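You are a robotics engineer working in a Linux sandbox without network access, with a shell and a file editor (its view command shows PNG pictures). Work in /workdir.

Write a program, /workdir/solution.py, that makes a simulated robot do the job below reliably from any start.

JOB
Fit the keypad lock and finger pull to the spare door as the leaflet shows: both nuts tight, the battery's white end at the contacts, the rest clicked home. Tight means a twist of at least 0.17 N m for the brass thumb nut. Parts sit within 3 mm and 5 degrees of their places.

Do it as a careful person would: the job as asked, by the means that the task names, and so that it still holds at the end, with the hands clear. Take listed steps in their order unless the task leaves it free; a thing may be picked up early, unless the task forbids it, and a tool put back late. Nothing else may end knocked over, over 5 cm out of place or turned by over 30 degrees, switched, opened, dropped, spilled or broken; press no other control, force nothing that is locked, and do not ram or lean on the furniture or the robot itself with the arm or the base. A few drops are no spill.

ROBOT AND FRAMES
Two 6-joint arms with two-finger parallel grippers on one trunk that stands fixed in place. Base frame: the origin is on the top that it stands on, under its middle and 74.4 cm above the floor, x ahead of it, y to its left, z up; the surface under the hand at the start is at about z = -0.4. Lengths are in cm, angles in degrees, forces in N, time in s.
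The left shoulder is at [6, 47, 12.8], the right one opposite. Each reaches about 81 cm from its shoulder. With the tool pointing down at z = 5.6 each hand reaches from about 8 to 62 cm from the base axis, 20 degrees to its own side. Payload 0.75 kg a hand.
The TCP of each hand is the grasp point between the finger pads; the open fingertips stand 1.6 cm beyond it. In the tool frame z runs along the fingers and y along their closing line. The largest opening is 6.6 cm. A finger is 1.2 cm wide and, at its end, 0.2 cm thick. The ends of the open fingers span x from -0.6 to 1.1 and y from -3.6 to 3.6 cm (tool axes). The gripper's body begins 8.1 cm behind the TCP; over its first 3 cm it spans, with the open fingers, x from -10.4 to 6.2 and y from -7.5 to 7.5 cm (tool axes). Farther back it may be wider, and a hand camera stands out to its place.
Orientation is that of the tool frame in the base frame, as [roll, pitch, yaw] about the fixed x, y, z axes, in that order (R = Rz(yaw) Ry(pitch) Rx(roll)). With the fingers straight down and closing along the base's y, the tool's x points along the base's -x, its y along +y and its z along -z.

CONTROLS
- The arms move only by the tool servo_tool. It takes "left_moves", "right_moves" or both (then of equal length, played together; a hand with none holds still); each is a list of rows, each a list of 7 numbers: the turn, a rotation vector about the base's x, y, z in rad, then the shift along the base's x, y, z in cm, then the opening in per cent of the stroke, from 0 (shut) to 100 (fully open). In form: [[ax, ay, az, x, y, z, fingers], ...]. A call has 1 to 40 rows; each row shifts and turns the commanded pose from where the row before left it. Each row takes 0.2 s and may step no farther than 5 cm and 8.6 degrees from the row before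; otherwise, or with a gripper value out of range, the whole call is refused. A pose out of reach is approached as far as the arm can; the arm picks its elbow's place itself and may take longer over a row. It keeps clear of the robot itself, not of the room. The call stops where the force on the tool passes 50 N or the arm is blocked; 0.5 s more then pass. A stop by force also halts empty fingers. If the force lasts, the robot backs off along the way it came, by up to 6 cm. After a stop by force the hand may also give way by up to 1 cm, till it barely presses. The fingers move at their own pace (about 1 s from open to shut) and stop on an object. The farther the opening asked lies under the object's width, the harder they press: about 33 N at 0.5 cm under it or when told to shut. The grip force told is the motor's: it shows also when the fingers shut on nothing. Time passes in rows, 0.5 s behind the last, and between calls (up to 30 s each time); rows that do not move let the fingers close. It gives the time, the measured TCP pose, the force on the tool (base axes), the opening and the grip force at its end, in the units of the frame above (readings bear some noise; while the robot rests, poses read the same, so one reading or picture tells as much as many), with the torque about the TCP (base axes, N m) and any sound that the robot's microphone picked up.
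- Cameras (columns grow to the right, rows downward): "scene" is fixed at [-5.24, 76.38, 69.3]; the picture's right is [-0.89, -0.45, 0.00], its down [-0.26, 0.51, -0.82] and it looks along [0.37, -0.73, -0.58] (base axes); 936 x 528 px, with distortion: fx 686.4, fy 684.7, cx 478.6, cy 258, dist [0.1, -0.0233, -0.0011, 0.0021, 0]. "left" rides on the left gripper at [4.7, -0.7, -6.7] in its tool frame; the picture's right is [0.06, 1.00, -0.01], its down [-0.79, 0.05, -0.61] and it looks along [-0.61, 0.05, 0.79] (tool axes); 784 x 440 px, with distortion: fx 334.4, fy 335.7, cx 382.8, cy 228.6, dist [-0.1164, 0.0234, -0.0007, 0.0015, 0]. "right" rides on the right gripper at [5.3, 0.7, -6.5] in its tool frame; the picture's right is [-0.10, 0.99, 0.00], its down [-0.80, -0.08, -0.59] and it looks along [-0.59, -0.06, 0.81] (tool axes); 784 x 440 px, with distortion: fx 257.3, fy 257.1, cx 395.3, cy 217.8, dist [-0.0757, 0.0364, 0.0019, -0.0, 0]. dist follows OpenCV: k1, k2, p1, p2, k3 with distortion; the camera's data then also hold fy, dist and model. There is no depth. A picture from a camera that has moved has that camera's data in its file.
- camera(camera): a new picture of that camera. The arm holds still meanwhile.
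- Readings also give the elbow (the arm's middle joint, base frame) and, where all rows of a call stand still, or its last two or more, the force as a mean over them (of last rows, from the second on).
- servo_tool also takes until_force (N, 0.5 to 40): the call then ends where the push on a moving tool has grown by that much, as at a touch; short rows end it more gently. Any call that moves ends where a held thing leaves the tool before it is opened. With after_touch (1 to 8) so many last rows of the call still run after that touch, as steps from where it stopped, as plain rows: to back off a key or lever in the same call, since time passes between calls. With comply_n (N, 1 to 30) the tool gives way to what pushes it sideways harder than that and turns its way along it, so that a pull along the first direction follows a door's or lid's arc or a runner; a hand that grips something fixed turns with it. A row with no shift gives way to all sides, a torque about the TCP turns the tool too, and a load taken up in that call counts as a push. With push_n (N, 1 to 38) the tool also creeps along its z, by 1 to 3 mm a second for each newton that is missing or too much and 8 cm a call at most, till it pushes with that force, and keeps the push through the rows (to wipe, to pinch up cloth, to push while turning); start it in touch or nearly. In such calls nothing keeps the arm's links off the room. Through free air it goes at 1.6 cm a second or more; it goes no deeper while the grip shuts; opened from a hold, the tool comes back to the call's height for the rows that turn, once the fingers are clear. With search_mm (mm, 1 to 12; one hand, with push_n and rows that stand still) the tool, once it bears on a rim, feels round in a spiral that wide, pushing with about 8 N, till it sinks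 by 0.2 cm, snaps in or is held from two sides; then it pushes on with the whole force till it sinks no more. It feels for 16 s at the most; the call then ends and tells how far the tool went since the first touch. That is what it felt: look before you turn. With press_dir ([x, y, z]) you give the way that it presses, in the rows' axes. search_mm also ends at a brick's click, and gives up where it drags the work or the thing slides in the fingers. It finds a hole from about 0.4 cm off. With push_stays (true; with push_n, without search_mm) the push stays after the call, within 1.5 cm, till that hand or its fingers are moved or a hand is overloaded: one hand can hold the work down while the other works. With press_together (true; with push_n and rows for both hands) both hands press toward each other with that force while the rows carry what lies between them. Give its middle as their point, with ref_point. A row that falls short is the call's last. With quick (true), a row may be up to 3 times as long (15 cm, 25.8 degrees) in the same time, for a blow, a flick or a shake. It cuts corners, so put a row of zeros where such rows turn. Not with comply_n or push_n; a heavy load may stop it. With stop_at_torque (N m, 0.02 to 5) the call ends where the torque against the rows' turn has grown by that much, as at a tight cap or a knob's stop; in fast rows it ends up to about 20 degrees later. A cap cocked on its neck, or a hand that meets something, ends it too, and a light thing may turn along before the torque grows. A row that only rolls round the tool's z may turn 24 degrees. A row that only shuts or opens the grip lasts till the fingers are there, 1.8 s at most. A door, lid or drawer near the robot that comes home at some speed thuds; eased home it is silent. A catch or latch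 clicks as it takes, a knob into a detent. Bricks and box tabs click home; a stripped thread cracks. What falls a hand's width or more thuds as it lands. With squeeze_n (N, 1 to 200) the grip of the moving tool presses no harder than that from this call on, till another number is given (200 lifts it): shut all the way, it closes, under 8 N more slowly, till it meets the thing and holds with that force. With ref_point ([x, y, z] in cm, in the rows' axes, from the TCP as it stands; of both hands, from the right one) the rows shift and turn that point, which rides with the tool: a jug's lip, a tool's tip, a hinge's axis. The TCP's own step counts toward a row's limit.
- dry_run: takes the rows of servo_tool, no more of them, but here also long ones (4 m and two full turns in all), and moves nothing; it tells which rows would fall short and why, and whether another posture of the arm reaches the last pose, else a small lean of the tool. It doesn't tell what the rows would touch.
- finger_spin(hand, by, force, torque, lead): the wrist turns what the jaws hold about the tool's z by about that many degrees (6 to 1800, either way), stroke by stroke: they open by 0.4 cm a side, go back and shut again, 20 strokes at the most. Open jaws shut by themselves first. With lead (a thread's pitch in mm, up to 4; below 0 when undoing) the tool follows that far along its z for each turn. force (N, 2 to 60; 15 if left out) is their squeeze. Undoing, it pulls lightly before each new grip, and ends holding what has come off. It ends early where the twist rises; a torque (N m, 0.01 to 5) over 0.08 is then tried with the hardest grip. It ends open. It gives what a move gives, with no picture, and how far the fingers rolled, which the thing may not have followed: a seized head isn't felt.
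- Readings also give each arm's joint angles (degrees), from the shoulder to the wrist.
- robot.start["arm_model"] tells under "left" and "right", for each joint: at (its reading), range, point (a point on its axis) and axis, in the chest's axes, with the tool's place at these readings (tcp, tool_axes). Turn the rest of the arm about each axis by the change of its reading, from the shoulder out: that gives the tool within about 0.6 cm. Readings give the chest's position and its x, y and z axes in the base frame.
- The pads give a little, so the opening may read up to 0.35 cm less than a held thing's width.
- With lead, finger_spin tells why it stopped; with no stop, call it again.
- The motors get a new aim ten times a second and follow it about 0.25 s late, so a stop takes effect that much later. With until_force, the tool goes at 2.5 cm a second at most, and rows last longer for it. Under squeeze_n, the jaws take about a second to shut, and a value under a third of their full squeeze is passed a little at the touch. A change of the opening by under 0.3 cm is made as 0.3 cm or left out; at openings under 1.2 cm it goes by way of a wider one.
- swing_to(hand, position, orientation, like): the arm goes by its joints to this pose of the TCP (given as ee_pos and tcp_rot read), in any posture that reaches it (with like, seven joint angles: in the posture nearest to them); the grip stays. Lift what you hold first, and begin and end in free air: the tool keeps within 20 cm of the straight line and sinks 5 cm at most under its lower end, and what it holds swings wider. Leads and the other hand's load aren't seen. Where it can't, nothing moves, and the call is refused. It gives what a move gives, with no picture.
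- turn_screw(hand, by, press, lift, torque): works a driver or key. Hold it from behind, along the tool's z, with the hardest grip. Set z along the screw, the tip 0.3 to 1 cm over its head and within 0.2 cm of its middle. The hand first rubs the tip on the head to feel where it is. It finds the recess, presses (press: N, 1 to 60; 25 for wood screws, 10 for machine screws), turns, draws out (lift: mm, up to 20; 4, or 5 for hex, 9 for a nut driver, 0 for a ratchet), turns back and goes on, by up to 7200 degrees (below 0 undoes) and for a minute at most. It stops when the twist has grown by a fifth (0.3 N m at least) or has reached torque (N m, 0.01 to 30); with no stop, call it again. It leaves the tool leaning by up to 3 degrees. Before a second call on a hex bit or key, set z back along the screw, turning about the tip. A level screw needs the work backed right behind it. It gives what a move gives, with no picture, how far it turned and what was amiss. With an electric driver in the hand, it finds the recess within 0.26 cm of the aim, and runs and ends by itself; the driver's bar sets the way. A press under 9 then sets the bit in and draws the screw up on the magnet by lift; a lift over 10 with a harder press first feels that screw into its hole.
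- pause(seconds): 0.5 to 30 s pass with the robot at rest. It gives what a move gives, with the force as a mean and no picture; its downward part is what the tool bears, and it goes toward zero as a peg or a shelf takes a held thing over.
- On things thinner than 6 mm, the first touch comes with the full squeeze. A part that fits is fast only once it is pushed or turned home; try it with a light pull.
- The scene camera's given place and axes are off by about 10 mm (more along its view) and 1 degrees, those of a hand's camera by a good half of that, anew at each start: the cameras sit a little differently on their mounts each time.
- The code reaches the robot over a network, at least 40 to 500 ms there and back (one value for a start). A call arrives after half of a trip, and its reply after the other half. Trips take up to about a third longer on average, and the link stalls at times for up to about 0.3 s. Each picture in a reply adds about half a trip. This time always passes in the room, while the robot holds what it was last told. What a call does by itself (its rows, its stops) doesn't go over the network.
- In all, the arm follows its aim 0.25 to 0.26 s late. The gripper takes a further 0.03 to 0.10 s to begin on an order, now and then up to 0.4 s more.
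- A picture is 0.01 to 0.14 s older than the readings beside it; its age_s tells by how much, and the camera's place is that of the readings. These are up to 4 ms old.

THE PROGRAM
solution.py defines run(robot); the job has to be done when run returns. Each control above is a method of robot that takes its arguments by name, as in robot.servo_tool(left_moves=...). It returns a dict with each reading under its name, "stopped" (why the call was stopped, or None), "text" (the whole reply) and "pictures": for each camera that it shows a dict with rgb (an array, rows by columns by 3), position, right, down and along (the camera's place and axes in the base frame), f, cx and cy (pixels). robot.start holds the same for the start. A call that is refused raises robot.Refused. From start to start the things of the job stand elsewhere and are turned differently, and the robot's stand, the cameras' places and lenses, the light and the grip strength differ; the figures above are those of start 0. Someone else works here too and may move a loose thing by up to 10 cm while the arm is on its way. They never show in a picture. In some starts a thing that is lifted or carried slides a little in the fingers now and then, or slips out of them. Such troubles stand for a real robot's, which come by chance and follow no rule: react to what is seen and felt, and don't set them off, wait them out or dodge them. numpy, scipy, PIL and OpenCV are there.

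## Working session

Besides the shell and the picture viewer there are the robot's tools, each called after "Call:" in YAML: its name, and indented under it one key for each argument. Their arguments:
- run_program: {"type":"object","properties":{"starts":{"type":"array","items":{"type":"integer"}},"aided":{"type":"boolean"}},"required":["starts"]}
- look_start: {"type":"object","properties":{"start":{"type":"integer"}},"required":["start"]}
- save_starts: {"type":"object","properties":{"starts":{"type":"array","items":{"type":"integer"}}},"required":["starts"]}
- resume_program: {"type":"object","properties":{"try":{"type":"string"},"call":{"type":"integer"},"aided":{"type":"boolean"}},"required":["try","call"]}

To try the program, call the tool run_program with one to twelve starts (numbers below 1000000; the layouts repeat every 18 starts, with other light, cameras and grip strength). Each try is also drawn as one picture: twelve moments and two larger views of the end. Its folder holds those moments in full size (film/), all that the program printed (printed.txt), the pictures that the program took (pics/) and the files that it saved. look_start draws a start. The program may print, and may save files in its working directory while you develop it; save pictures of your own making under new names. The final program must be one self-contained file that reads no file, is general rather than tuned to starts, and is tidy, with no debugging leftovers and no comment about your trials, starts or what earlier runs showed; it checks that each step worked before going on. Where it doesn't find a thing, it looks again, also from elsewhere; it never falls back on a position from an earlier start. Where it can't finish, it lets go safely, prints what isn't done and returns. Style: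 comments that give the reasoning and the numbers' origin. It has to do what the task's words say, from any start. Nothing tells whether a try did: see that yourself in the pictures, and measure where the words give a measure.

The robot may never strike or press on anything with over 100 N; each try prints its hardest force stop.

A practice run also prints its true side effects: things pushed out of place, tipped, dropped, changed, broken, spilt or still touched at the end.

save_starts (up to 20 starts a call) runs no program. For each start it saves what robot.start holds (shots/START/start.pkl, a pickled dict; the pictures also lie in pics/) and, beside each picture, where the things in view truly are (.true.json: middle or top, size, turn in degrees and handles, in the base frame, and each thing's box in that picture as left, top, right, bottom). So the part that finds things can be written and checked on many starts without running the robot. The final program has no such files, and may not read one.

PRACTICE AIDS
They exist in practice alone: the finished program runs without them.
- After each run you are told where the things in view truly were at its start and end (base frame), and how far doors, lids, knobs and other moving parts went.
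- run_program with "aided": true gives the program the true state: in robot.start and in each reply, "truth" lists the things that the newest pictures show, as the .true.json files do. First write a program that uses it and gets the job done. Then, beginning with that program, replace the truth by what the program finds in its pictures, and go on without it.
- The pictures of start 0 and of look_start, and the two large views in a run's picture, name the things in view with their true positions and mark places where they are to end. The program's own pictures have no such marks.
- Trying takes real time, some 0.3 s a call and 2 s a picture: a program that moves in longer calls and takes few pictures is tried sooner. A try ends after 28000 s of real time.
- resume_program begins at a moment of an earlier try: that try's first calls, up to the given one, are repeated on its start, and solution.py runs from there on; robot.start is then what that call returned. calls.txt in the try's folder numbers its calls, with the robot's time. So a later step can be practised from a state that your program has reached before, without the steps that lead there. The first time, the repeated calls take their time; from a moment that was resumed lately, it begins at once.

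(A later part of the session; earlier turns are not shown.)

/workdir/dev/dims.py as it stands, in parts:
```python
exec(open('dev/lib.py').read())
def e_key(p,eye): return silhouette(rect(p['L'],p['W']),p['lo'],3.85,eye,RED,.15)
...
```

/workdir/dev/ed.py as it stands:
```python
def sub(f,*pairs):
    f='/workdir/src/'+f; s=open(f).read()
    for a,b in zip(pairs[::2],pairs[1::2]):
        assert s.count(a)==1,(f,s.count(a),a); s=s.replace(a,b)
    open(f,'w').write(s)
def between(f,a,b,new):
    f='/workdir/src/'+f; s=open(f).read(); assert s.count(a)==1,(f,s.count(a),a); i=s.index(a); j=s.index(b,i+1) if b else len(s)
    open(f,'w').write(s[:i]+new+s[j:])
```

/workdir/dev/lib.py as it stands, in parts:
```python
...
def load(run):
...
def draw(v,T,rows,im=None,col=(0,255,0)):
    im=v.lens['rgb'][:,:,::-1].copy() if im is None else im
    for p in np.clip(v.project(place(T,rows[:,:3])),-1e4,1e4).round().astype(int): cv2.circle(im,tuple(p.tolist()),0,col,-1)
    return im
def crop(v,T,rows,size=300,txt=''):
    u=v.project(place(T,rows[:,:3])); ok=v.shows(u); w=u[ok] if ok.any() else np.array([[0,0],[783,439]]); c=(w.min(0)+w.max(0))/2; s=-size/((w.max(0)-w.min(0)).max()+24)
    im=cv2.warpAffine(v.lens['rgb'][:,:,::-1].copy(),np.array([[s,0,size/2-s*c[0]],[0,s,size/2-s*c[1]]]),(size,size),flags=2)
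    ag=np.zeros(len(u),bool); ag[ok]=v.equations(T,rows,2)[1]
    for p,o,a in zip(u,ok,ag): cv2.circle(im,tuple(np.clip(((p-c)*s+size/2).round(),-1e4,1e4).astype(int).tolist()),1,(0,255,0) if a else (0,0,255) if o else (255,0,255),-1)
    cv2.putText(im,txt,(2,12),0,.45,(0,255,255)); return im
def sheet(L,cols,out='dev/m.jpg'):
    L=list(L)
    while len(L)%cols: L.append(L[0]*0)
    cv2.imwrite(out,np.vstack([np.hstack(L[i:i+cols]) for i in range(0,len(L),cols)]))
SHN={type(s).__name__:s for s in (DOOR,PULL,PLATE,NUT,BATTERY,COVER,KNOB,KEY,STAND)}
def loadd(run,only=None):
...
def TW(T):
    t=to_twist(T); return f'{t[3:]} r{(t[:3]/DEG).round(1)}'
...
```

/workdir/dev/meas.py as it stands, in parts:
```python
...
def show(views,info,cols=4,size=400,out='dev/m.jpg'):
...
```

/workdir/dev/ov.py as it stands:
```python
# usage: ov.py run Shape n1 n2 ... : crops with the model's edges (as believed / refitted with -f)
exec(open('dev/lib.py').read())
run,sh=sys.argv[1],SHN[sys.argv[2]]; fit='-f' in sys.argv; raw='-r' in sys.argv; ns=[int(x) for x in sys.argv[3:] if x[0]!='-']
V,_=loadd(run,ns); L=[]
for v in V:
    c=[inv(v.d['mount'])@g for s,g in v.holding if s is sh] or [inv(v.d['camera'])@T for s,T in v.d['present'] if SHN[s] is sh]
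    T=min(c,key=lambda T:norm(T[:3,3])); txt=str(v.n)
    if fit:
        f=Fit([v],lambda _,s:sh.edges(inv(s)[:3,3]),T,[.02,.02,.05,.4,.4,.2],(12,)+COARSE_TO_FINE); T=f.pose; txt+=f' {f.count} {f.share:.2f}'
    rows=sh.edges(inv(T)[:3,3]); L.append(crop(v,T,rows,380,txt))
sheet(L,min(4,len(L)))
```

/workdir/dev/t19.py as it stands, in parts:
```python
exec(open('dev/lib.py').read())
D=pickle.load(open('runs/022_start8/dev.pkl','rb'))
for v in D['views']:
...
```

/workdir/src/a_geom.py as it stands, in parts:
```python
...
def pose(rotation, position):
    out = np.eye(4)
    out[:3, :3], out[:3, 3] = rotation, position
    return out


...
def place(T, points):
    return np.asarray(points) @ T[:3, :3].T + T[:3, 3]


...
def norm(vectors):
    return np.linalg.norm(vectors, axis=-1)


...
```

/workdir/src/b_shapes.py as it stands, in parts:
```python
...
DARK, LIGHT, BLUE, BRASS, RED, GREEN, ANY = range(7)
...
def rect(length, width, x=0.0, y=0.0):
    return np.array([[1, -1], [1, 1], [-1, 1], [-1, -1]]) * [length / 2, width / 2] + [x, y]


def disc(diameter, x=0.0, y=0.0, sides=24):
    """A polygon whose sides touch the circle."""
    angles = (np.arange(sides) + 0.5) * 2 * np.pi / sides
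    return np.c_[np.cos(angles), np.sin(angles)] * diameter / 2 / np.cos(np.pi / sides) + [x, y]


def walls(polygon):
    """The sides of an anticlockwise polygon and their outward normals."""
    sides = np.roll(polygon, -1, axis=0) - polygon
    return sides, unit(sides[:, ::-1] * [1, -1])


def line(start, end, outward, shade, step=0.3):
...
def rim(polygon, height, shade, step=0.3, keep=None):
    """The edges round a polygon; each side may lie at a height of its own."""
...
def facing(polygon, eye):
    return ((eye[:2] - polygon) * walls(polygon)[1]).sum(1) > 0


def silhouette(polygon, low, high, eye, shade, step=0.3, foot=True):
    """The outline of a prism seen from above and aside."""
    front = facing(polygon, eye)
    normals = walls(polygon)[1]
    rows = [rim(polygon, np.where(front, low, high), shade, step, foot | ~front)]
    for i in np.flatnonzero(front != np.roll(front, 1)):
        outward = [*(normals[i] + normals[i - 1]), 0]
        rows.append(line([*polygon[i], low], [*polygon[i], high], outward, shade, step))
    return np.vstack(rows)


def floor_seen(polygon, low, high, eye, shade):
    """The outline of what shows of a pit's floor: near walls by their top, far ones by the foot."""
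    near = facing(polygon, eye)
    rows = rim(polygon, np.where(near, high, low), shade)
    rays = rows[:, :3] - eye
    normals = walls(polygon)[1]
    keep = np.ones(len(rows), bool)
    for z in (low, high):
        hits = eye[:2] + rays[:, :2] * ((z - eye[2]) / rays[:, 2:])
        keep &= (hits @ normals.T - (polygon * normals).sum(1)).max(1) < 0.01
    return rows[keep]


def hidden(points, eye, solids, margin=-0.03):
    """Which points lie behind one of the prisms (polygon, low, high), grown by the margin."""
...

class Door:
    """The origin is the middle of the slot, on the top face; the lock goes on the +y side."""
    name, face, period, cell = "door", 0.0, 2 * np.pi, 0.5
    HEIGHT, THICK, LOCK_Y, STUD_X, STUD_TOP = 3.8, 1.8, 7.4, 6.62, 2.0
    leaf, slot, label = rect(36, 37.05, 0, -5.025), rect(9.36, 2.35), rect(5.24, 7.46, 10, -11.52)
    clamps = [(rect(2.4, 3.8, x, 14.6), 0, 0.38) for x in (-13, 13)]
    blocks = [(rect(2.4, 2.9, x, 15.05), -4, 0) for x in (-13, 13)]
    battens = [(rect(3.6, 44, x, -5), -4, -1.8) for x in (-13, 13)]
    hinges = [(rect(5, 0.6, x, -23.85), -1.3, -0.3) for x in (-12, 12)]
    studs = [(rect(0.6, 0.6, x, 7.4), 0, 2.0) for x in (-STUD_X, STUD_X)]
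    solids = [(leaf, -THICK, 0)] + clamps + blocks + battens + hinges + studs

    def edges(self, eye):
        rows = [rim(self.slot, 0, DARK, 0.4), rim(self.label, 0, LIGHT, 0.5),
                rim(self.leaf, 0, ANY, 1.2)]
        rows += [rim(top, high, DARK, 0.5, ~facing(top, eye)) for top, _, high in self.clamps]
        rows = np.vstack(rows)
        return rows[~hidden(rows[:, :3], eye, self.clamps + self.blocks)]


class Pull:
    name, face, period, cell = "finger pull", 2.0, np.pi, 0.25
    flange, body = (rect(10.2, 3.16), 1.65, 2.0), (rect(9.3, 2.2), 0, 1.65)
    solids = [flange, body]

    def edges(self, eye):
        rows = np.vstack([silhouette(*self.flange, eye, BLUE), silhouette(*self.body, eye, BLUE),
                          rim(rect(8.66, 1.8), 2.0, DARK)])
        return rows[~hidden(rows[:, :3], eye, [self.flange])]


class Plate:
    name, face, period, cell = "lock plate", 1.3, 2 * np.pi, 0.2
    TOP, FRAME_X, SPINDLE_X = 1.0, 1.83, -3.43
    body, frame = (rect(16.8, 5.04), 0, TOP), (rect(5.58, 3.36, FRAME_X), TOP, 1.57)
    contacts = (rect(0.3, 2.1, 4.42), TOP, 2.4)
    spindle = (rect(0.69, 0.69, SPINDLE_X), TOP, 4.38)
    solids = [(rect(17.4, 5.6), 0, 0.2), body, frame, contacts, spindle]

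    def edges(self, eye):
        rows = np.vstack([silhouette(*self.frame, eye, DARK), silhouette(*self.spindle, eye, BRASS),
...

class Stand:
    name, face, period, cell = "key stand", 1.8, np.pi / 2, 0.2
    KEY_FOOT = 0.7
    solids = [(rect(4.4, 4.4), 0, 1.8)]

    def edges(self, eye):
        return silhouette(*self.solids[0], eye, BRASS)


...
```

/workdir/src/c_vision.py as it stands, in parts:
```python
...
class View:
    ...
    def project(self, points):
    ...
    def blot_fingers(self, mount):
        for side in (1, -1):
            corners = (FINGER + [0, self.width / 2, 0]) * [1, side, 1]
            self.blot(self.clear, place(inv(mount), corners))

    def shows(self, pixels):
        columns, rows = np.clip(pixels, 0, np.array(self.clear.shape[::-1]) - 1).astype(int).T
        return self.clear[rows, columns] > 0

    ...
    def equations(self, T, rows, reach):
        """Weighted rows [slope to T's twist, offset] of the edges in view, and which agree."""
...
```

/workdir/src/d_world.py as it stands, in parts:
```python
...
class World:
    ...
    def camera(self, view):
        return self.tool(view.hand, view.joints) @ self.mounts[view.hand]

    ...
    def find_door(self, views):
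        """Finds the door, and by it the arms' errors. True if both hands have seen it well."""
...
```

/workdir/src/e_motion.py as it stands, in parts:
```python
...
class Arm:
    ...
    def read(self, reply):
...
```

View /workdir/dev/m.png

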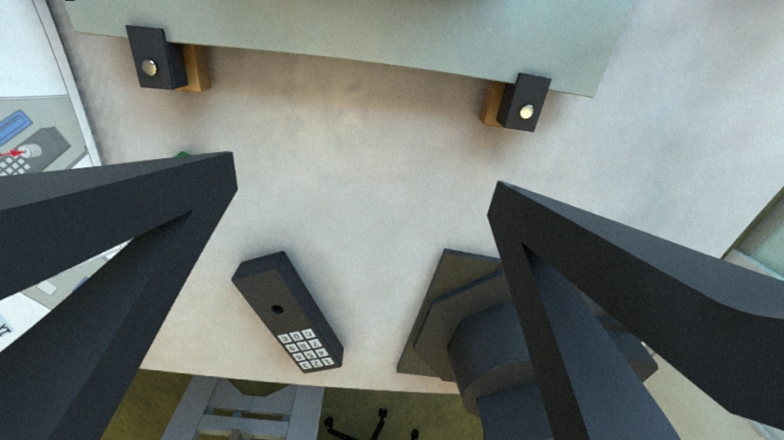

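```bash
cd /workdir && cat dev/dims.py; cat > dev/t20.py <<'E'
exec(open('dev/lib.py').read())
V,_=loadd('022_start8',[229,248,251,265,289,295,337,385,433,482,518,551])
L=[]
for v in V:
    c=[inv(v.d['mount'])@g for s,g in v.holding] or [inv(v.d['camera'])@T for s,T in v.d['present'] if s=='Nut']
    door=[T for s,T in v.d['present'] if s=='Door'][0]
    if 290<v.n<490:
        z=min(v.truth['nut'],key=lambda T:-T[2,3])[2,3]-3.8; c=[inv(v.d['camera'])@door@at(-6.62,7.4,z)]
    T=min(c,key=lambda T:norm(T[:3,3]))
    f=Fit([v],lambda _,s:NUT.edges(inv(s)[:3,3]),T,[.005,.005,1e-4,.4,.4,.4],(12,)+COARSE_TO_FINE)
    print(v.n,f.count,round(f.share,2),T[:3,3],f.pose[:3,3]-T[:3,3], 'ratio',round(norm(f.pose[:3,3])/norm(T[:3,3]),3))
    L.append(crop(v,f.pose,NUT.edges(inv(f.pose)[:3,3]),380,str(v.n)))
sheet([L[1],L[6],L[9],L[0]],4)
E
python dev/t20.py
```

```text
exec(open('dev/lib.py').read())
def e_key(p,eye): return silhouette(rect(p['L'],p['W']),p['lo'],3.85,eye,RED,.15)
def e_bat(p,eye):
    B=p['band']; E=p['end']; body=rect(E+2.38,p['W'],(E-2.38)/2),p['lo'],1.73
    rows=silhouette(*body,eye,GREEN,.2); rows=rows[rows[:,0]<np.where(rows[:,2]>1.7,.75,1.9)]
    return np.vstack([rows,line([p['wend'],-1.1,1.73],[p['wend'],1.1,1.73],[1,0,0],LIGHT,.2),line([B,-1.2,1.75],[B,1.2,1.75],[1,0,0],GREEN,.2)])
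def e_knob(p,eye): return np.vstack([silhouette(disc(p['far']),0,2.5,eye,ANY,9,foot=False)[:-2],rim(disc(3.04),2.5,ANY,keep=facing(disc(3.04),eye)),rim(rect(p['kl'],p['kw']),p['kz'],DARK,.08)])
def e_nut(p,eye): return np.vstack([silhouette(disc(2.45,sides=37),p['lo'],p['hi'],eye,BRASS),rim(disc(p['hole']),1.4,DARK)])
def e_pull(p,eye):
    fl=rect(10.16,p['W']),p['lo'],p['hi']; rows=np.vstack([silhouette(*fl,eye,BLUE),silhouette(rect(p['bl'],p['bw']),0,p['lo'],eye,BLUE),rim(rect(p['rl'],p['rw']),2.,DARK)]); return rows[~hidden(rows[:,:3],eye,[PULL.flange])]
def e_stand(p,eye): return silhouette(rect(4.38,4.38),p['lo'],1.8,eye,BRASS)
def e_cover(p,eye): return np.vstack([rim(rect(p['kl'],p['kw'],p['k0']+p['px']*i,p['py']*j),p['kz'],LIGHT,.7) for i in range(4) for j in (-1,0,1)]+[rim(disc(p['hd'],p['hx']),2.9,ANY),silhouette(rect(17.37,p['W']),p['lo'],2.9,eye,DARK,.4)])
def e_plate(p,eye):
    t=1.; fr=rect(p['fl'],p['fw'],p['fx']),t,p['fh']; sp=rect(p['s'],p['s'],p['sx']),t,p['sh']
    rows=np.vstack([silhouette(*fr,eye,DARK),silhouette(*sp,eye,BRASS),floor_seen(rect(p['il'],p['iw'],p['fx']),t,p['fh'],eye,LIGHT),rim(rect(p['L'],p['W']),t,ANY,.7)]+[rim(disc(p['hd'],s*6.62,0,12),t,DARK) for s in(-1,1)])
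    return rows[~hidden(rows[:,:3],eye,[PLATE.contacts,PLATE.spindle])]
M=dict(Key=(e_key,dict(L=2.35,W=.58,lo=1.75)),Battery=(e_bat,dict(band=.82,end=2.05,wend=2.05,W=2.6,lo=0.02)),Knob=(e_knob,dict(far=3.05,kl=.86,kw=.25,kz=2.5)),Nut=(e_nut,dict(lo=.1,hi=1.4,hole=.66)),
 Pull=(e_pull,dict(W=3.16,lo=1.6,hi=2.,bl=9.3,bw=2.2,rl=8.66,rw=1.8)),Stand=(e_stand,dict(lo=0.)),Cover=(e_cover,dict(kl=1.425,kw=1.224,k0=1.273,px=1.862,py=1.561,kz=3.045,hd=1.38,hx=-3.45,W=5.56,lo=0.)),
 Plate=(e_plate,dict(fl=5.58,fw=3.36,fx=1.83,fh=1.57,s=.69,sx=-3.43,sh=4.38,il=4.98,iw=2.77,L=16.8,W=5.04,hd=.75)))
V=[v for r in sys.argv[1].split(',') for v in loadd(r)[0] if 'mount' in v.d]
for name in sys.argv[2:] or M:
    f,P=M[name]; sh=SHN[name]; items=[]
    for v in V:
        cam=v.d['camera']; dz=[T for s,T in v.d['present'] if s=='Door']
        c=[(inv(v.d['mount'])@g,'held') for s,g in v.holding if s is sh]+[(inv(cam)@T,'door' if T[2,3]>2 else 'bench') for s,T in v.d['present'] if s==name and dz and (abs(T[2,3]-dz[0][2,3])<.15 or T[2,3]<dz[0][2,3]-3 or sh in(KEY,KNOB))]
        for T,w in c:
            if norm(T[:3,3])<24 and T[2,3]>.8*norm(T[:3,3]) and not(w=='held' and sh is KEY): items.append([v,T,T,w])
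    keys=list(P)
    for it in range(5):
        A=[];good=[]
        for I in items:
            v,T0,T,w=I; t=1 if w=='held' else .15
            ft=Fit([v],lambda _,s:f(P,inv(s)[:3,3]),pose(T0[:3,:3]@rot([0,0,to_twist(inv(T0)@T)[2]]),T[:3,3]),[t*DEG,t*DEG,.1 if sh.period else 1e-4,1,1,1 if sh is not KEY else .05],(12,8,6,4,3,2) if it==0 else (3,2)); I[2]=T=ft.pose
            if ft.share<.7 or ft.count<25: continue
            eye=inv(T)[:3,3]; r0=f(P,eye); ok=v.shows(v.project(place(T,r0[:,:3]))); tab=v.equations(T,r0,2.5)[0]
            try: Jp=np.array([((f({**P,k:P[k]+1e-5},eye)-r0)[ok,:3]*tab[:,3:6]).sum(1)/1e-5 for k in keys]).T
            except ValueError: continue
            pr=np.c_[np.diag([1/(t*DEG)]*2+[1,.1,.1,.1 if sh is not KEY else 20]),np.zeros((6,len(keys)+1))]
            A.append(np.linalg.qr(np.vstack([np.c_[tab[:,:6],Jp,tab[:,6]],pr]),mode='r')[6:,6:]); good.append((w,(inv(T0)@T)[2,3],ft.share))
        A=np.vstack(A+[np.c_[np.eye(len(keys))*3,np.zeros(len(keys))]]); d=np.linalg.lstsq(A[:,:-1],A[:,-1],rcond=None)[0]; sd=np.sqrt(np.diag(np.linalg.inv(A[:,:-1].T@A[:,:-1])))
        for k,x in zip(keys,d): P[k]+=x
    print(name,len(good),'/',len(items),' '.join(f'{k}={P[k]:.3f}({s:.3f})' for k,s in zip(keys,sd)),'share %.2f'%np.mean([g[2] for g in good]),{w:np.array([np.median(z),np.std(z),len(z)]) for w in('held','door','bench') if (z:=[g[1] for g in good if g[0]==w])})
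229 47 0.98 [-1.51 -1.95 10.2 ] [-0.03  0.02 -0.06] ratio 0.994
248 53 0.77 [-0.73 -0.9  11.62] [ 0.    0.01 -0.09] ratio 0.992
251 53 0.77 [-0.58 -1.   11.8 ] [ 0.01  0.01 -0.13] ratio 0.989
265 49 0.96 [-0.53  0.31  9.98] [-0.   -0.01 -0.05] ratio 0.995
289 49 0.96 [-0.54  0.29  9.9 ] [ 0.01 -0.01 -0.  ] ratio 1.0
295 50 0.98 [-0.59  0.37  9.82] [0.11 0.01 0.01] ratio 1.001
337 46 0.9 [-0.56  0.5   9.3 ] [ 0.12 -0.02  0.02] ratio 1.002
385 41 0.82 [-0.56  0.28  9.43] [0.11 0.01 0.04] ratio 1.004
433 42 0.84 [-0.56  0.29  9.54] [ 0.11 -0.03  0.07] ratio 1.006
482 63 0.91 [-1.27 -3.04 14.39] [ 0.08 -0.03  0.33] ratio 1.022
518 61 0.88 [-0.48 -0.95 11.71] [ 0.02 -0.03  0.07] ratio 1.006
551 50 0.98 [-0.51  0.59  9.95] [ 0.   -0.   -0.01] ratio 0.999
```

View /workdir/dev/m.jpg

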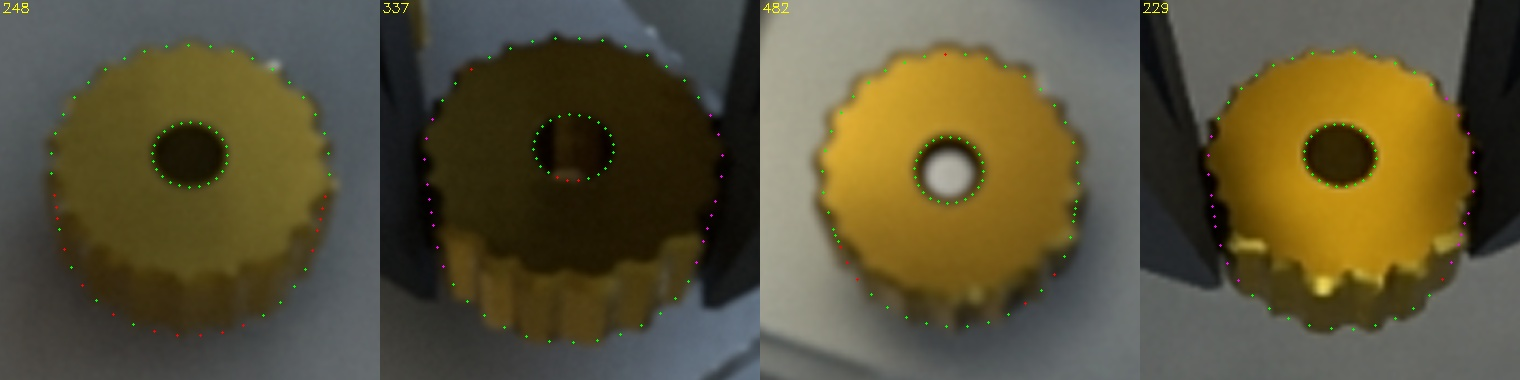

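```bash
cd /workdir && cat > dev/t20.py <<'E'
exec(open('dev/lib.py').read())
V,_=loadd('022_start8',[260,265,289,292,295,337,385,433,482,525,531,551])
L=[]
for v in V:
    c=[inv(v.d['mount'])@g for s,g in v.holding]; cam=v.d['camera']; P=dict(v.d['present']); door=P['Door']
    if 290<v.n<490:
        z=min(v.truth['nut'],key=lambda T:-T[2,3])[2,3]-3.8; c=[inv(cam)@door@at(-6.62,7.4,z)]
    T=min(c,key=lambda T:norm(T[:3,3]))
    f=Fit([v],lambda _,s:NUT.edges(inv(s)[:3,3]),T,[.005,.005,1e-4,.4,.4,.4],(12,)+COARSE_TO_FINE)
    print(v.n,'nut in door',(inv(door)@cam@f.pose)[:3,3],'plate',TW(inv(door)@P['Plate']),'cam',(inv(door)@cam)[:3,3])
    if v.n in (265,337,482,551):
        im=None
        for k in ('Door','Plate','Pull'):
            T=inv(cam)@P[k]; im=draw(v,T,SHN[k].edges(inv(T)[:3,3]),im,(0,0,255))
        L.append(im)
sheet(L,2)
E
python dev/t20.py; grep 'weak\|seated' runs/022_start8/log.txt | head -30 | cut -c1-150
```

```text
260 nut in door [-6.69  7.49  4.96] plate [ 0.08  7.51 -0.05] r[ 0.   0.  -0.3] cam [-11.02   4.24  13.39]
265 nut in door [-6.58  7.37  2.27] plate [ 0.06  7.49 -0.08] r[ 0.   0.  -0.3] cam [-10.63   4.14  10.76]
289 nut in door [-6.54  7.58  1.52] plate [ 0.05  7.46 -0.03] r[ 0.   0.  -0.3] cam [-10.49   4.22   9.98]
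292 nut in door [-6.56  7.57  1.53] plate [ 0.05  7.46 -0.03] r[ 0.   0.  -0.3] cam [-10.49   4.24   9.96]
295 nut in door [-6.54  7.48  1.5 ] plate [ 0.05  7.46 -0.03] r[ 0.   0.  -0.3] cam [-10.32  10.61  10.04]
337 nut in door [-6.56  7.5   1.37] plate [ 0.05  7.46 -0.03] r[ 0.   0.  -0.3] cam [-10.19  10.53   9.43]
385 nut in door [-6.53  7.47  1.17] plate [ 0.05  7.46 -0.03] r[ 0.   0.  -0.3] cam [-10.12  10.53   9.41]
433 nut in door [-6.55  7.49  1.03] plate [ 0.05  7.46 -0.03] r[ 0.   0.  -0.3] cam [-10.19  10.51   9.41]
482 nut in door [-6.53  7.55  0.7 ] plate [ 0.05  7.46 -0.03] r[ 0.   0.  -0.3] cam [-10.56   5.86  15.14]
525 nut in door [6.9  7.02 6.18] plate [ 0.08  7.5  -0.04] r[ 0.   0.  -0.3] cam [ 2.15  3.43 14.22]
531 nut in door [6.63 7.41 2.31] plate [ 0.07  7.51 -0.03] r[ 0.   0.  -0.3] cam [ 2.25  4.32 10.77]
551 nut in door [6.69 7.38 2.04] plate [ 0.08  7.55 -0.04] r[ 0.   0.  -0.3] cam [ 2.16  4.08 10.28]
[73 159s]    weak door 26 0.68
[141 280s]   seated finger pull [ 0.06 -0.05  0.03  0.  ] truth-est [ 0.44 -0.25  0.23] yaw -0.7 tilt 0
[161 312s]   seated finger pull [ 0.04  0.   -0.11 -0.  ] truth-est [ 0.46 -0.29  0.24] yaw -0.5 tilt 0
[206 385s]    weak finger pull 124 0.78
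[211 391s]    weak finger pull 100 0.75
[211 391s]   seated lock plate [ 0.02  0.08 -0.03 -0.  ] truth-est [ 0.54 -0.33  0.2 ] yaw -0.5 tilt 0
[217 404s]    weak lock plate 143 0.74
```

View /workdir/dev/m.jpg

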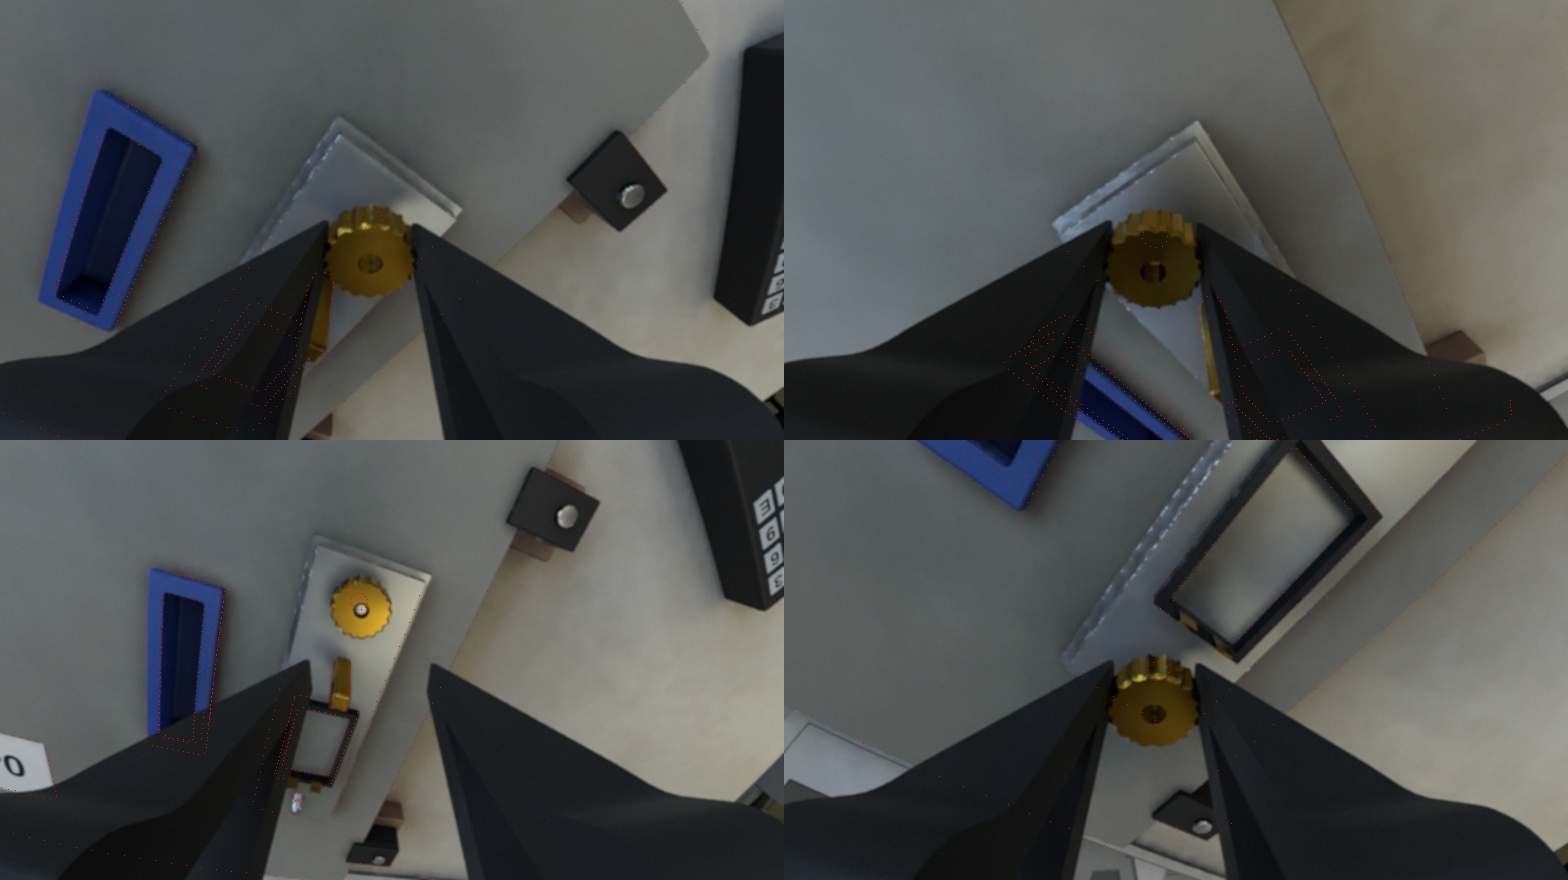

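```bash
cd /workdir && cat > dev/dims2.py <<'E'
exec(open('dev/lib.py').read())
def f(p,eye,studs):
    clamps=[(rect(p['cl'],p['cw'],x*p['cx']+p['c0'],p['cy']),0,p['ch']) for x in(-1,1)]
    leaf=np.array([[18+p['x0'],p['y0']],[18+p['x0'],p['y1']],[-18+p['x0'],p['y1']],[-18+p['x0'],p['y0']]])
    rows=[rim(rect(p['sl'],p['sw']),0,DARK,.4),rim(rect(p['ll'],p['lw'],p['lx'],p['ly']),0,LIGHT,.5),rim(leaf,p['lz'],ANY,1.2)]+[rim(t,h,DARK,.5,~facing(t,eye)) for t,_,h in clamps]
    if studs: rows+=[rim(disc(p['sd'],s*p['sx']+p['s0'],p['sy'],12),p['sh'],ANY) for s in(-1,1)]
    rows=np.vstack(rows); return rows[~hidden(rows[:,:3],eye,DOOR.clamps+DOOR.blocks,-.1)]
P0=dict(cl=2.4,cw=3.8,cx=13,c0=0,cy=14.6,ch=.38,x0=0,y0=-23.55,y1=13.5,lz=0,sl=9.36,sw=2.35,ll=5.24,lw=7.46,lx=10,ly=-11.52,sd=.55,sx=6.6,s0=0,sy=7.5,sh=2.2)
for runs in sys.argv[1:]:
    P=dict(P0); items=[]
    for r in runs.split(','):
        A,_=loadd(r); M={v.hand:v.d['mount'] for v in A if 'mount' in v.d}; W=World(); W.mounts=M
        for v in A: v.blot_fingers(M[v.hand])
        W.find_door(A[:16])
        for v in A:
            pr=v.d.get('present',[])
            if any(s in('Pull','Plate') and T[2,3]>1 for s,T in pr) or v.holding: continue
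            items.append([v,inv(W.camera(v))@W.door.pose])
    keys=list(P)
    for it in range(4):
        A=[];L=[]
        for I in items:
            v,T=I; ft=Fit([v],lambda _,s:f(P,inv(s)[:3,3],it>0),T,[.02]*3+[1]*3,(8,6,4,3,2) if it==0 else (3,2)); I[1]=T=ft.pose
            if ft.share<.75 or ft.count<70: continue
            eye=inv(T)[:3,3]; r0=f(P,eye,1); ok=v.shows(v.project(place(T,r0[:,:3]))); tab=v.equations(T,r0,2.5)[0]
            try: Jp=np.array([((f({**P,k:P[k]+1e-5},eye,1)-r0)[ok,:3]*tab[:,3:6]).sum(1)/1e-5 for k in keys]).T
            except ValueError: continue
            A.append(np.linalg.qr(np.c_[tab[:,:6],Jp,tab[:,6]],mode='r')[6:,6:])
            for k in (slice(-24,-12),slice(-12,None)):
                if ok[k].all(): L.append((norm(eye-r0[k][0,:3]),crop(v,T,np.vstack([r0[k],r0[k][:1]*[1,1,0,1,1,1,1,1,1,1,1,1]]),190)))
        n=len(A); A=np.vstack(A+[np.c_[np.eye(len(keys))*3,np.zeros(len(keys))]]); d=np.linalg.lstsq(A[:,:-1],A[:,-1],rcond=None)[0]; sd=np.sqrt(np.diag(np.linalg.inv(A[:,:-1].T@A[:,:-1])))
        for k,x in zip(keys,d): P[k]+=x
    print(runs,n,' '.join(f'{k}={P[k]:.2f}' for k,s in zip(keys,sd)))
print(sd)
sheet([x for _,x in sorted(L,key=lambda x:x[0])[:16]],8)
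E
ls runs | tr '\n' ' '; timeout 550 python dev/dims2.py 022_start8 022_start4 020_start5 022_start8,022_start4,020_start5,020_start8
```

```text
002_start1 003_start4 004_start4 005_start4 007_start0 007_start1 007_start15 007_start2 007_start6 007_start9 008_start16 008_start2 008_start6 009_start1 009_start15 009_start19 010_start15 010_start4 011_start15 011_start4 011_start7 012_start10 012_start11 012_start12 012_start13 012_start14 012_start17 012_start3 012_start5 012_start7 012_start8 013_start8 014_start4 014_start8 015_start8 016_start4 016_start8 017_start4 017_start8 018_start4 018_start8 019_start4 019_start8 020_start5 020_start8 021_start8 022_start4 022_start8 023_start4 022_start8 10 cl=2.42 cw=3.76 cx=13.02 c0=0.04 cy=14.53 ch=0.21 x0=0.04 y0=-23.48 y1=13.42 lz=-0.08 sl=9.33 sw=2.30 ll=5.24 lw=7.41 lx=9.99 ly=-11.46 sd=0.39 sx=6.57 s0=0.01 sy=7.46 sh=2.09
022_start4 9 cl=2.38 cw=3.86 cx=13.04 c0=0.05 cy=14.65 ch=0.24 x0=0.02 y0=-23.57 y1=13.47 lz=-0.08 sl=9.34 sw=2.34 ll=5.29 lw=7.48 lx=10.01 ly=-11.50 sd=0.45 sx=6.63 s0=0.01 sy=7.45 sh=2.07
020_start5 29 cl=2.39 cw=3.77 cx=13.02 c0=0.01 cy=14.62 ch=0.34 x0=-0.01 y0=-23.54 y1=13.49 lz=-0.04 sl=9.38 sw=2.37 ll=5.23 lw=7.45 lx=10.03 ly=-11.53 sd=0.43 sx=6.61 s0=0.02 sy=7.53 sh=2.14
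022_start8,022_start4,020_start5,020_start8 67 cl=2.40 cw=3.77 cx=13.01 c0=0.02 cy=14.62 ch=0.29 x0=0.01 y0=-23.53 y1=13.48 lz=-0.07 sl=9.35 sw=2.36 ll=5.24 lw=7.44 lx=10.01 ly=-11.50 sd=0.42 sx=6.60 s0=0.02 sy=7.50 sh=2.13
[0.01 0.02 0.01 0.01 0.01 0.01 0.01 0.01 0.01 0.01 0.01 0.01 0.01 0.01 0.01 0.01 0.   0.   0.01 0.01 0.01]
```

View /workdir/dev/m.jpg

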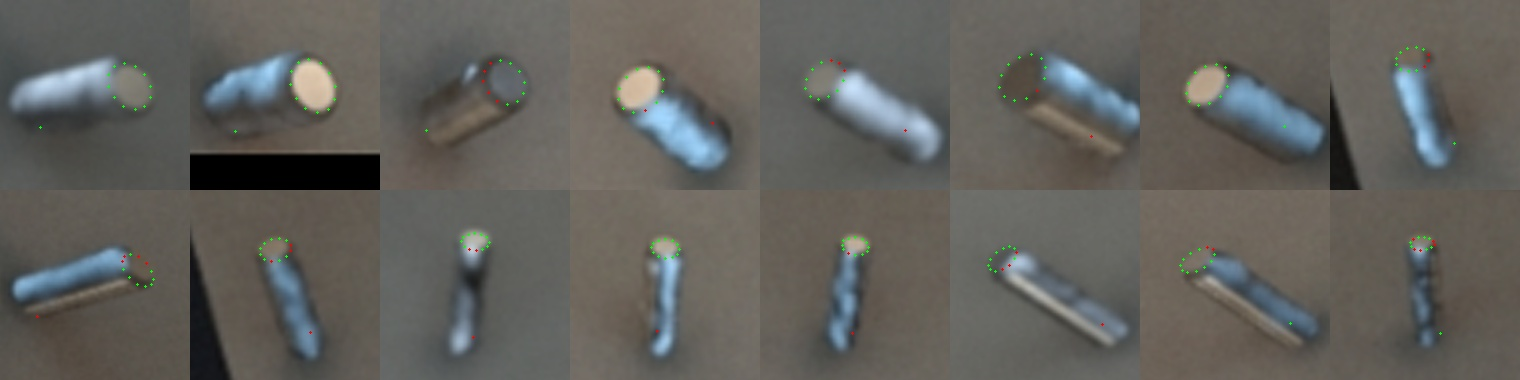

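```bash
cd /workdir && cp -r src dev/src_ctx3 && cat > /tmp/p.py <<'E'
exec(open('/workdir/dev/ed.py').read())
between('b_shapes.py','def silhouette(','def floor_seen','''def silhouette(polygon, low, high, eye, shade, step=0.3, foot=True):
    """The outline of a prism: the edges between a face that is seen and one that is not."""
    front = facing(polygon, eye)
    normals = walls(polygon)[1]
    rows = [rim(polygon, high, shade, step, front != (eye[2] > high)),
            rim(polygon, low, shade, step, foot & (front != (eye[2] < low)))]
    rows[0][:, 8], rows[1][:, 8] = 1, -1
    for i in np.flatnonzero(front != np.roll(front, 1)):
        outward = [*(normals[i] + normals[i - 1]), 0]
        rows.append(line([*polygon[i], low], [*polygon[i], high], outward, shade, step))
    return np.vstack(rows)


''')
between('b_shapes.py','class Door:','class Stand:','''class Door:
    """The origin is the middle of the slot, on the top face; the lock goes on the +y side."""
    name, face, period, cell = "door", 0.0, 2 * np.pi, 0.5
    HEIGHT, THICK, LOCK_Y, STUD_X, STUD_TOP = 3.8, 1.8, 7.5, 6.6, 2.2
    leaf, slot, label = rect(36, 37, 0, -5.02), rect(9.36, 2.36), rect(5.24, 7.44, 10, -11.5)
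    clamps = [(rect(2.4, 3.78, x, 14.61), 0, 0.3) for x in (-13, 13)]
    blocks = [(rect(2.4, 2.9, x, 15.05), -3.8, 0) for x in (-13, 13)]
    battens = [(rect(3.6, 44, x, -5), -3.8, -1.8) for x in (-13, 13)]
    hinges = [(rect(5, 0.6, x, -23.85), -1.3, -0.3) for x in (-12, 12)]
    studs = [(rect(0.5, 0.5, x, 7.5), 0, 2.2) for x in (-STUD_X, STUD_X)]
    solids = [(leaf, -THICK, 0)] + clamps + blocks + battens + hinges + studs

    def edges(self, eye):
        rows = [rim(self.slot, 0, DARK, 0.4), rim(self.label, 0, LIGHT, 0.5),
                rim(self.leaf, -0.06, ANY, 1.2)]
        rows += [rim(top, high, DARK, 0.5, ~facing(top, eye)) for top, _, high in self.clamps]
        rows = np.vstack(rows)
        return rows[~hidden(rows[:, :3], eye, self.clamps + self.blocks)]


class Pull:
    name, face, period, cell = "finger pull", 2.0, np.pi, 0.25
    flange, body = (rect(10.16, 3.15), 1.55, 1.97), (rect(9.3, 2.2), 0, 1.55)
    solids = [flange, body]

    def edges(self, eye):
        rows = np.vstack([silhouette(*self.flange, eye, BLUE), silhouette(*self.body, eye, BLUE),
                          rim(rect(8.62, 1.78), 2.0, DARK)])
        return rows[~hidden(rows[:, :3], eye, self.solids)]


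class Plate:
    name, face, period, cell = "lock plate", 1.3, 2 * np.pi, 0.2
    TOP, FRAME_X, SPINDLE_X = 1.0, 1.81, -3.41
    body, frame = (rect(16.8, 5.04), 0, TOP), (rect(5.55, 3.34, FRAME_X), TOP, 1.59)
    contacts = (rect(0.3, 2.1, 4.42), TOP, 2.4)
    spindle = (rect(0.68, 0.68, SPINDLE_X), TOP, 4.38)
    solids = [(rect(17.4, 5.6), 0, 0.3), body, frame, contacts, spindle]

    def edges(self, eye):
        rows = np.vstack([silhouette(*self.frame, eye, DARK), silhouette(*self.spindle, eye, BRASS),
                          floor_seen(rect(4.98, 2.77, self.FRAME_X), *self.frame[1:], eye, LIGHT),
                          rim(self.body[0], self.TOP, ANY, 0.7)]
                         + [rim(disc(0.75, side * Door.STUD_X, 0, 12), self.TOP, DARK)
                            for side in (-1, 1)])
        return rows[~hidden(rows[:, :3], eye, [self.body, self.contacts, self.spindle])]


class Nut:
    name, face, period, cell = "thumb nut", 1.3, 0.0, 0.15
    solids = [(disc(2.5), 0, 1.4)]
    knurl = (disc(2.42, sides=37), 0.25, 1.33)

    def edges(self, eye):
        hole = rim(disc(0.65), 1.4 if eye[2] > 0.7 else 0, DARK)
        return np.vstack([silhouette(*self.knurl, eye, BRASS), hole])


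class Battery:
    """A green block with a white band on top at its +x end, and two terminals beyond that."""
    name, face, period, cell = "battery", 1.75, 2 * np.pi, 0.2
    BAND = 0.8
    body = (rect(4.45, 2.6, -0.175), 0, 1.75)
    solids = [body]
    marks = np.vstack([rim(rect(1.1, 2.5, 1.5), 1.75, LIGHT, 0.15, (1, 1, 0, 1)),
                       line([BAND, -1.2, 1.75], [BAND, 1.2, 1.75], [1, 0, 0], GREEN)])

    def edges(self, eye):
        rows = silhouette(*self.body, eye, GREEN, 0.2)
        if eye[2] < self.face:
            return rows
        green = rows[:, 0] < np.where(rows[:, 2] > 1.7, self.BAND, 2.0)
        return np.vstack([rows[green], self.marks])


class Cover:
    name, face, period, cell = "keypad cover", 3.0, 2 * np.pi, 0.25
    TOP = 2.9
    body = (rect(17.4, 5.56), 0, TOP)
    solids = [body]
    marks = np.vstack([rim(rect(1.45, 1.23, 1.3 + 1.867 * i, 1.564 * j), 3.04, LIGHT, 0.7)
                       for i in range(4) for j in (-1, 0, 1)]
                      + [rim(disc(1.35, Plate.SPINDLE_X), TOP, ANY)])

    def edges(self, eye):
        rows = silhouette(*self.body, eye, DARK, 0.4)
        return np.vstack([self.marks, rows]) if eye[2] > self.TOP else rows


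class Knob:
    """The keyway runs along x; the underside has the square hole for the spindle."""
    name, face, period, cell = "knob", 2.5, np.pi, 0.1
    solids = [(disc(3.1), 0, 2.5)]

    def edges(self, eye):
        end, hole = (2.5, rect(0.87, 0.24)) if eye[2] > 1.25 else (0, rect(0.8, 0.8))
        # Seen from above, the shiny side mirrors the bench, so that the foot does not show.
        aside = eye[2] < norm(eye[:2])
        return np.vstack([silhouette(*self.solids[0], eye, ANY, 0.5, foot=aside),
                          rim(disc(3.04), end, ANY, keep=facing(disc(3.04), eye)),
                          rim(hole, end, DARK, 0.08)])


class Key:
    """Only its red bow shows, in the stand as in the knob."""
    name, face, period, cell = "key", 3.0, np.pi, 0.15
    bow, blade = (rect(2.3, 0.55), 1.77, 3.85), (rect(0.8, 0.2), 0, 1.77)
    solids = [bow, blade]

    def edges(self, eye):
        return silhouette(*self.bow, eye, RED, 0.15)


''')
E
python /tmp/p.py; grep -n 'key\|Key' runs/018_start8/log.txt | cut -c1-120 | head; python dev/ov.py 018_start8 Key $(python - <<'E'
import pickle
D=pickle.load(open('/workdir/runs/018_start8/dev.pkl','rb'))
n=[v['n'] for v in D['views'] if any(s=='Key' for s,_ in v['holding'])]; print(n[0],n[-1],D['views'][-1]['n'],D['views'][-2]['n'])
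E
); sed -n '/== battery/,$p' runs/018_start8/log.txt | grep 'hover \[\|down\|pushed\|relaxed\|==\|seated\|search\|snap' | cut -c1-140 | head -c 5000
```

```text
2:[63 116s] keypad cover [(np.float32(1.12), array([19. , 30.5])), (np.float32(0.77), array([20.  , 29.75]))] truth-est 
5:[63 116s] key stand [(np.float32(0.86), array([ 32.4 , -40.57])), (np.float32(0.41), array([ 32.3, -39.1]))] truth-est
197:[428 1005s] == keypad cover
198:[429 1005s]  fetch keypad cover left True [19.   30.5  -0.12] [0.15 0.   2.78] r[0. 0. 0.]
199:[434 1013s]    again keypad cover [(227, np.float64(0.92)), (47, np.float64(0.19)), (44, np.float64(0.18)), (45, np.
222:[477 1085s]   seated keypad cover [ 0.03  0.07  0.17 -0.  ] truth-est [ 0.53 -0.15 -0.06] yaw -0.1 tilt 0
251:[534 1179s]    weak keypad cover 173 0.79
253:[535 1179s]  fetch key stand right False [ 32.4  -40.57  -0.17] [0.15 0.   1.98] r[0. 0. 0.]
255:[540 1191s]    again key stand [(70, np.float64(0.97))]
263:[558 1226s] == key
[380 919s] == battery
[406 969s]    hover [0.01 0.05 0.76] r[ 0.3  0.2 -0. ] [-1.1  0.4  0.4]
[407 971s]    down1 [0.01 0.03 0.12] r[ 0.2  0.2 -0.1] [-0.6  0.7  1.2]
[408 972s]    down2 [ 0.02 -0.01  0.08] r[-0.1 -0.2 -0.2] [ 2.8 -3.7 11.1]
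[410 973s]    down2 [ 0.   -0.03  0.07] r[-0.3 -0.2 -0.3] truth-est [ 0.54 -0.19 -0.08] yaw -0.1 tilt 2
[411 976s]    pushed 8 [ 0.01 -0.01  0.05] r[-0.5 -0.4 -0.2] [ 3.94 -4.34 12.81]
[412 977s]    pushed 16 [-0.03  0.    0.01] r[-0.6 -0.4 -0.2] [-0.93  0.82 17.41]
[413 979s]       > servo_tool {} heard: snap
[413 979s]    pushed 24 [-0.06 -0.02 -0.12] r[-0.6 -0.5 -0.3] [-2.44  1.37 24.63]
[416 981s]    relaxed [-0.07  0.01 -0.07] r[-0.3 -1.2 -0.3] truth-est [ 0.51 -0.14  0.06] yaw -0.0 tilt 0
[428 1005s]   seated battery [-0. -0. -0.  0.] truth-est [ 0.44 -0.11  0.05] yaw -0.4 tilt 0
[428 1005s] == keypad cover
[456 1060s]    hover [-0.01 -0.02  2.1 ] r[-0.1 -0.2  0.1] [-1.1  0.1  0.6]
[457 1062s]    down1 [0.02 0.06 1.3 ] r[-0.  -0.2 -0. ] [-0.3 -0.5  0.9]
[458 1064s]    down2 [0.11 0.05 0.26] r[-0.3 -0.3 -0.1] [ 0.  -2.1 12.4]
[460 1066s]    down2 [0.13 0.04 0.25] r[-0.3 -0.3 -0.1] truth-est [ 0.44 -0.23 -0.12] yaw -0.2 tilt 0
[461 1068s]    pushed 8 [0.12 0.05 0.25] r[-0.3 -0.3 -0.2] [ 0.34 -1.4  11.73]
[462 1070s]       > servo_tool {} heard: snap
[462 1070s]    pushed 16 [0.06 0.02 0.14] r[-0.2 -0.1 -0.3] [-1.96  0.49 17.36]
[465 1072s]    relaxed [0.09 0.04 0.17] r[-0.1 -0.4 -0.3] truth-est [ 0.48 -0.13 -0.04] yaw -0.0 tilt 0
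[477 1085s]   seated keypad cover [ 0.03  0.07  0.17 -0.  ] truth-est [ 0.53 -0.15 -0.06] yaw -0.1 tilt 0
[477 1085s] == knob
[512 1152s]    hover [0.04 0.   1.44] r[ 0.3 -0.   0.1] [ 0.  -0.5  1.9]
[513 1154s]    down1 [ 0.05 -0.03  0.92] r[0.4 0.1 0. ] [-2.5  1.7  3.1]
[514 1156s]    down2 [-0.05  0.15  0.2 ] r[ 0.6  0.  -0. ] [ 1.7 -2.2 12.7]
[516 1157s]    down2 [-0.06  0.15  0.22] r[0.7 0.2 1.3] truth-est [0.54 0.06 0.08] yaw 0.4 tilt 1
[517 1159s]    pushed 8 [-0.03  0.13  0.22] r[0.6 0.1 1.3] [-0.96 -0.36 10.21]
[518 1161s]    pushed 16 [-0.    0.13  0.18] r[0.5 0.  1.2] [ 0.58 -1.77 17.14]
[519 1163s]       > servo_tool {} heard: snap
[519 1163s]    pushed 24 [-0.01  0.15  0.07] r[ 0.3 -0.   0.8] [-1.71  0.76 23.39]
[522 1165s]    relaxed [-0.04  0.11  0.14] r[-0.5 -0.1  1.4] truth-est [0.55 0.02 0.16] yaw 0.3 tilt 0
[534 1179s]   seated knob [-0.08 -0.1  -0.01  0.01] truth-est [ 0.68 -0.02  0.37] yaw 1.2 tilt 0
[558 1226s] == key
[591 1289s]    hover [ 0.   -0.02  1.56] r[-0.2 -0.  -0.1] [ 0.5 -2.4  5.9]
[592 1291s]    down1 [ 0.   -0.    1.54] r[ 0.2  0.3 -0.2] [-0.6 -0.1 15.5]
[593 1292s]    down2 [-0.02  0.05  1.53] r[ 0.6  0.6 -0.2] [-2.2  1.2 18.7]
[595 1293s]    down2 [-0.12  0.05  1.48] r[ 0.5  1.3 -0.5] truth-est [ 0.42 -0.08 -0.01] yaw -0.4 tilt 2
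[597 1301s]       > servo_tool {'push_n': 10, 'search_mm': 3} the left tool went since the first touch: [0.16, 0.07, -0.96] | heard: snap | 
[597 1301s]    search [-0.34 -0.09  0.5 ] r[ 0.6  1.5 -0.3] [ 0.26 -0.6   9.21]
[600 1304s]    pushed 8 [-0.34  0.02  0.26] r[1.1 2.2 0.1] [ 0.38 -0.08  6.3 ]
[601 1306s]    pushed 16 [-0.31  0.01  0.2 ] r[1.2 2.3 0.1] [ 1.61 -0.74 14.77]
[602 1308s]    pushed 24 [-0.32  0.04  0.19] r[ 1.2  2.5 -0. ] [ 3.1  -2.1  23.92]
[603 1309s]    pushed 32 [-0.31  0.05  0.17] r[1.3 2.5 0. ] [ 2.99 -2.   30.98]
[604 1311s]    pushed 40 [-0.26  0.08  0.1 ] r[ 1.1  2.7 -0.2] [ 5.24 -3.91 40.01]
[607 1314s]    relaxed [-0.36  0.07  0.02] r[ 1.   2.7 -0.1] truth-est [ 0.26 -0.04  0.09] yaw -0.6 tilt 1
[618 1326s]   seated key [-0.21  0.08 -0.08 -0.  ] truth-est [ 0.38 -0.04  0.17] yaw -0.4 tilt 0
```

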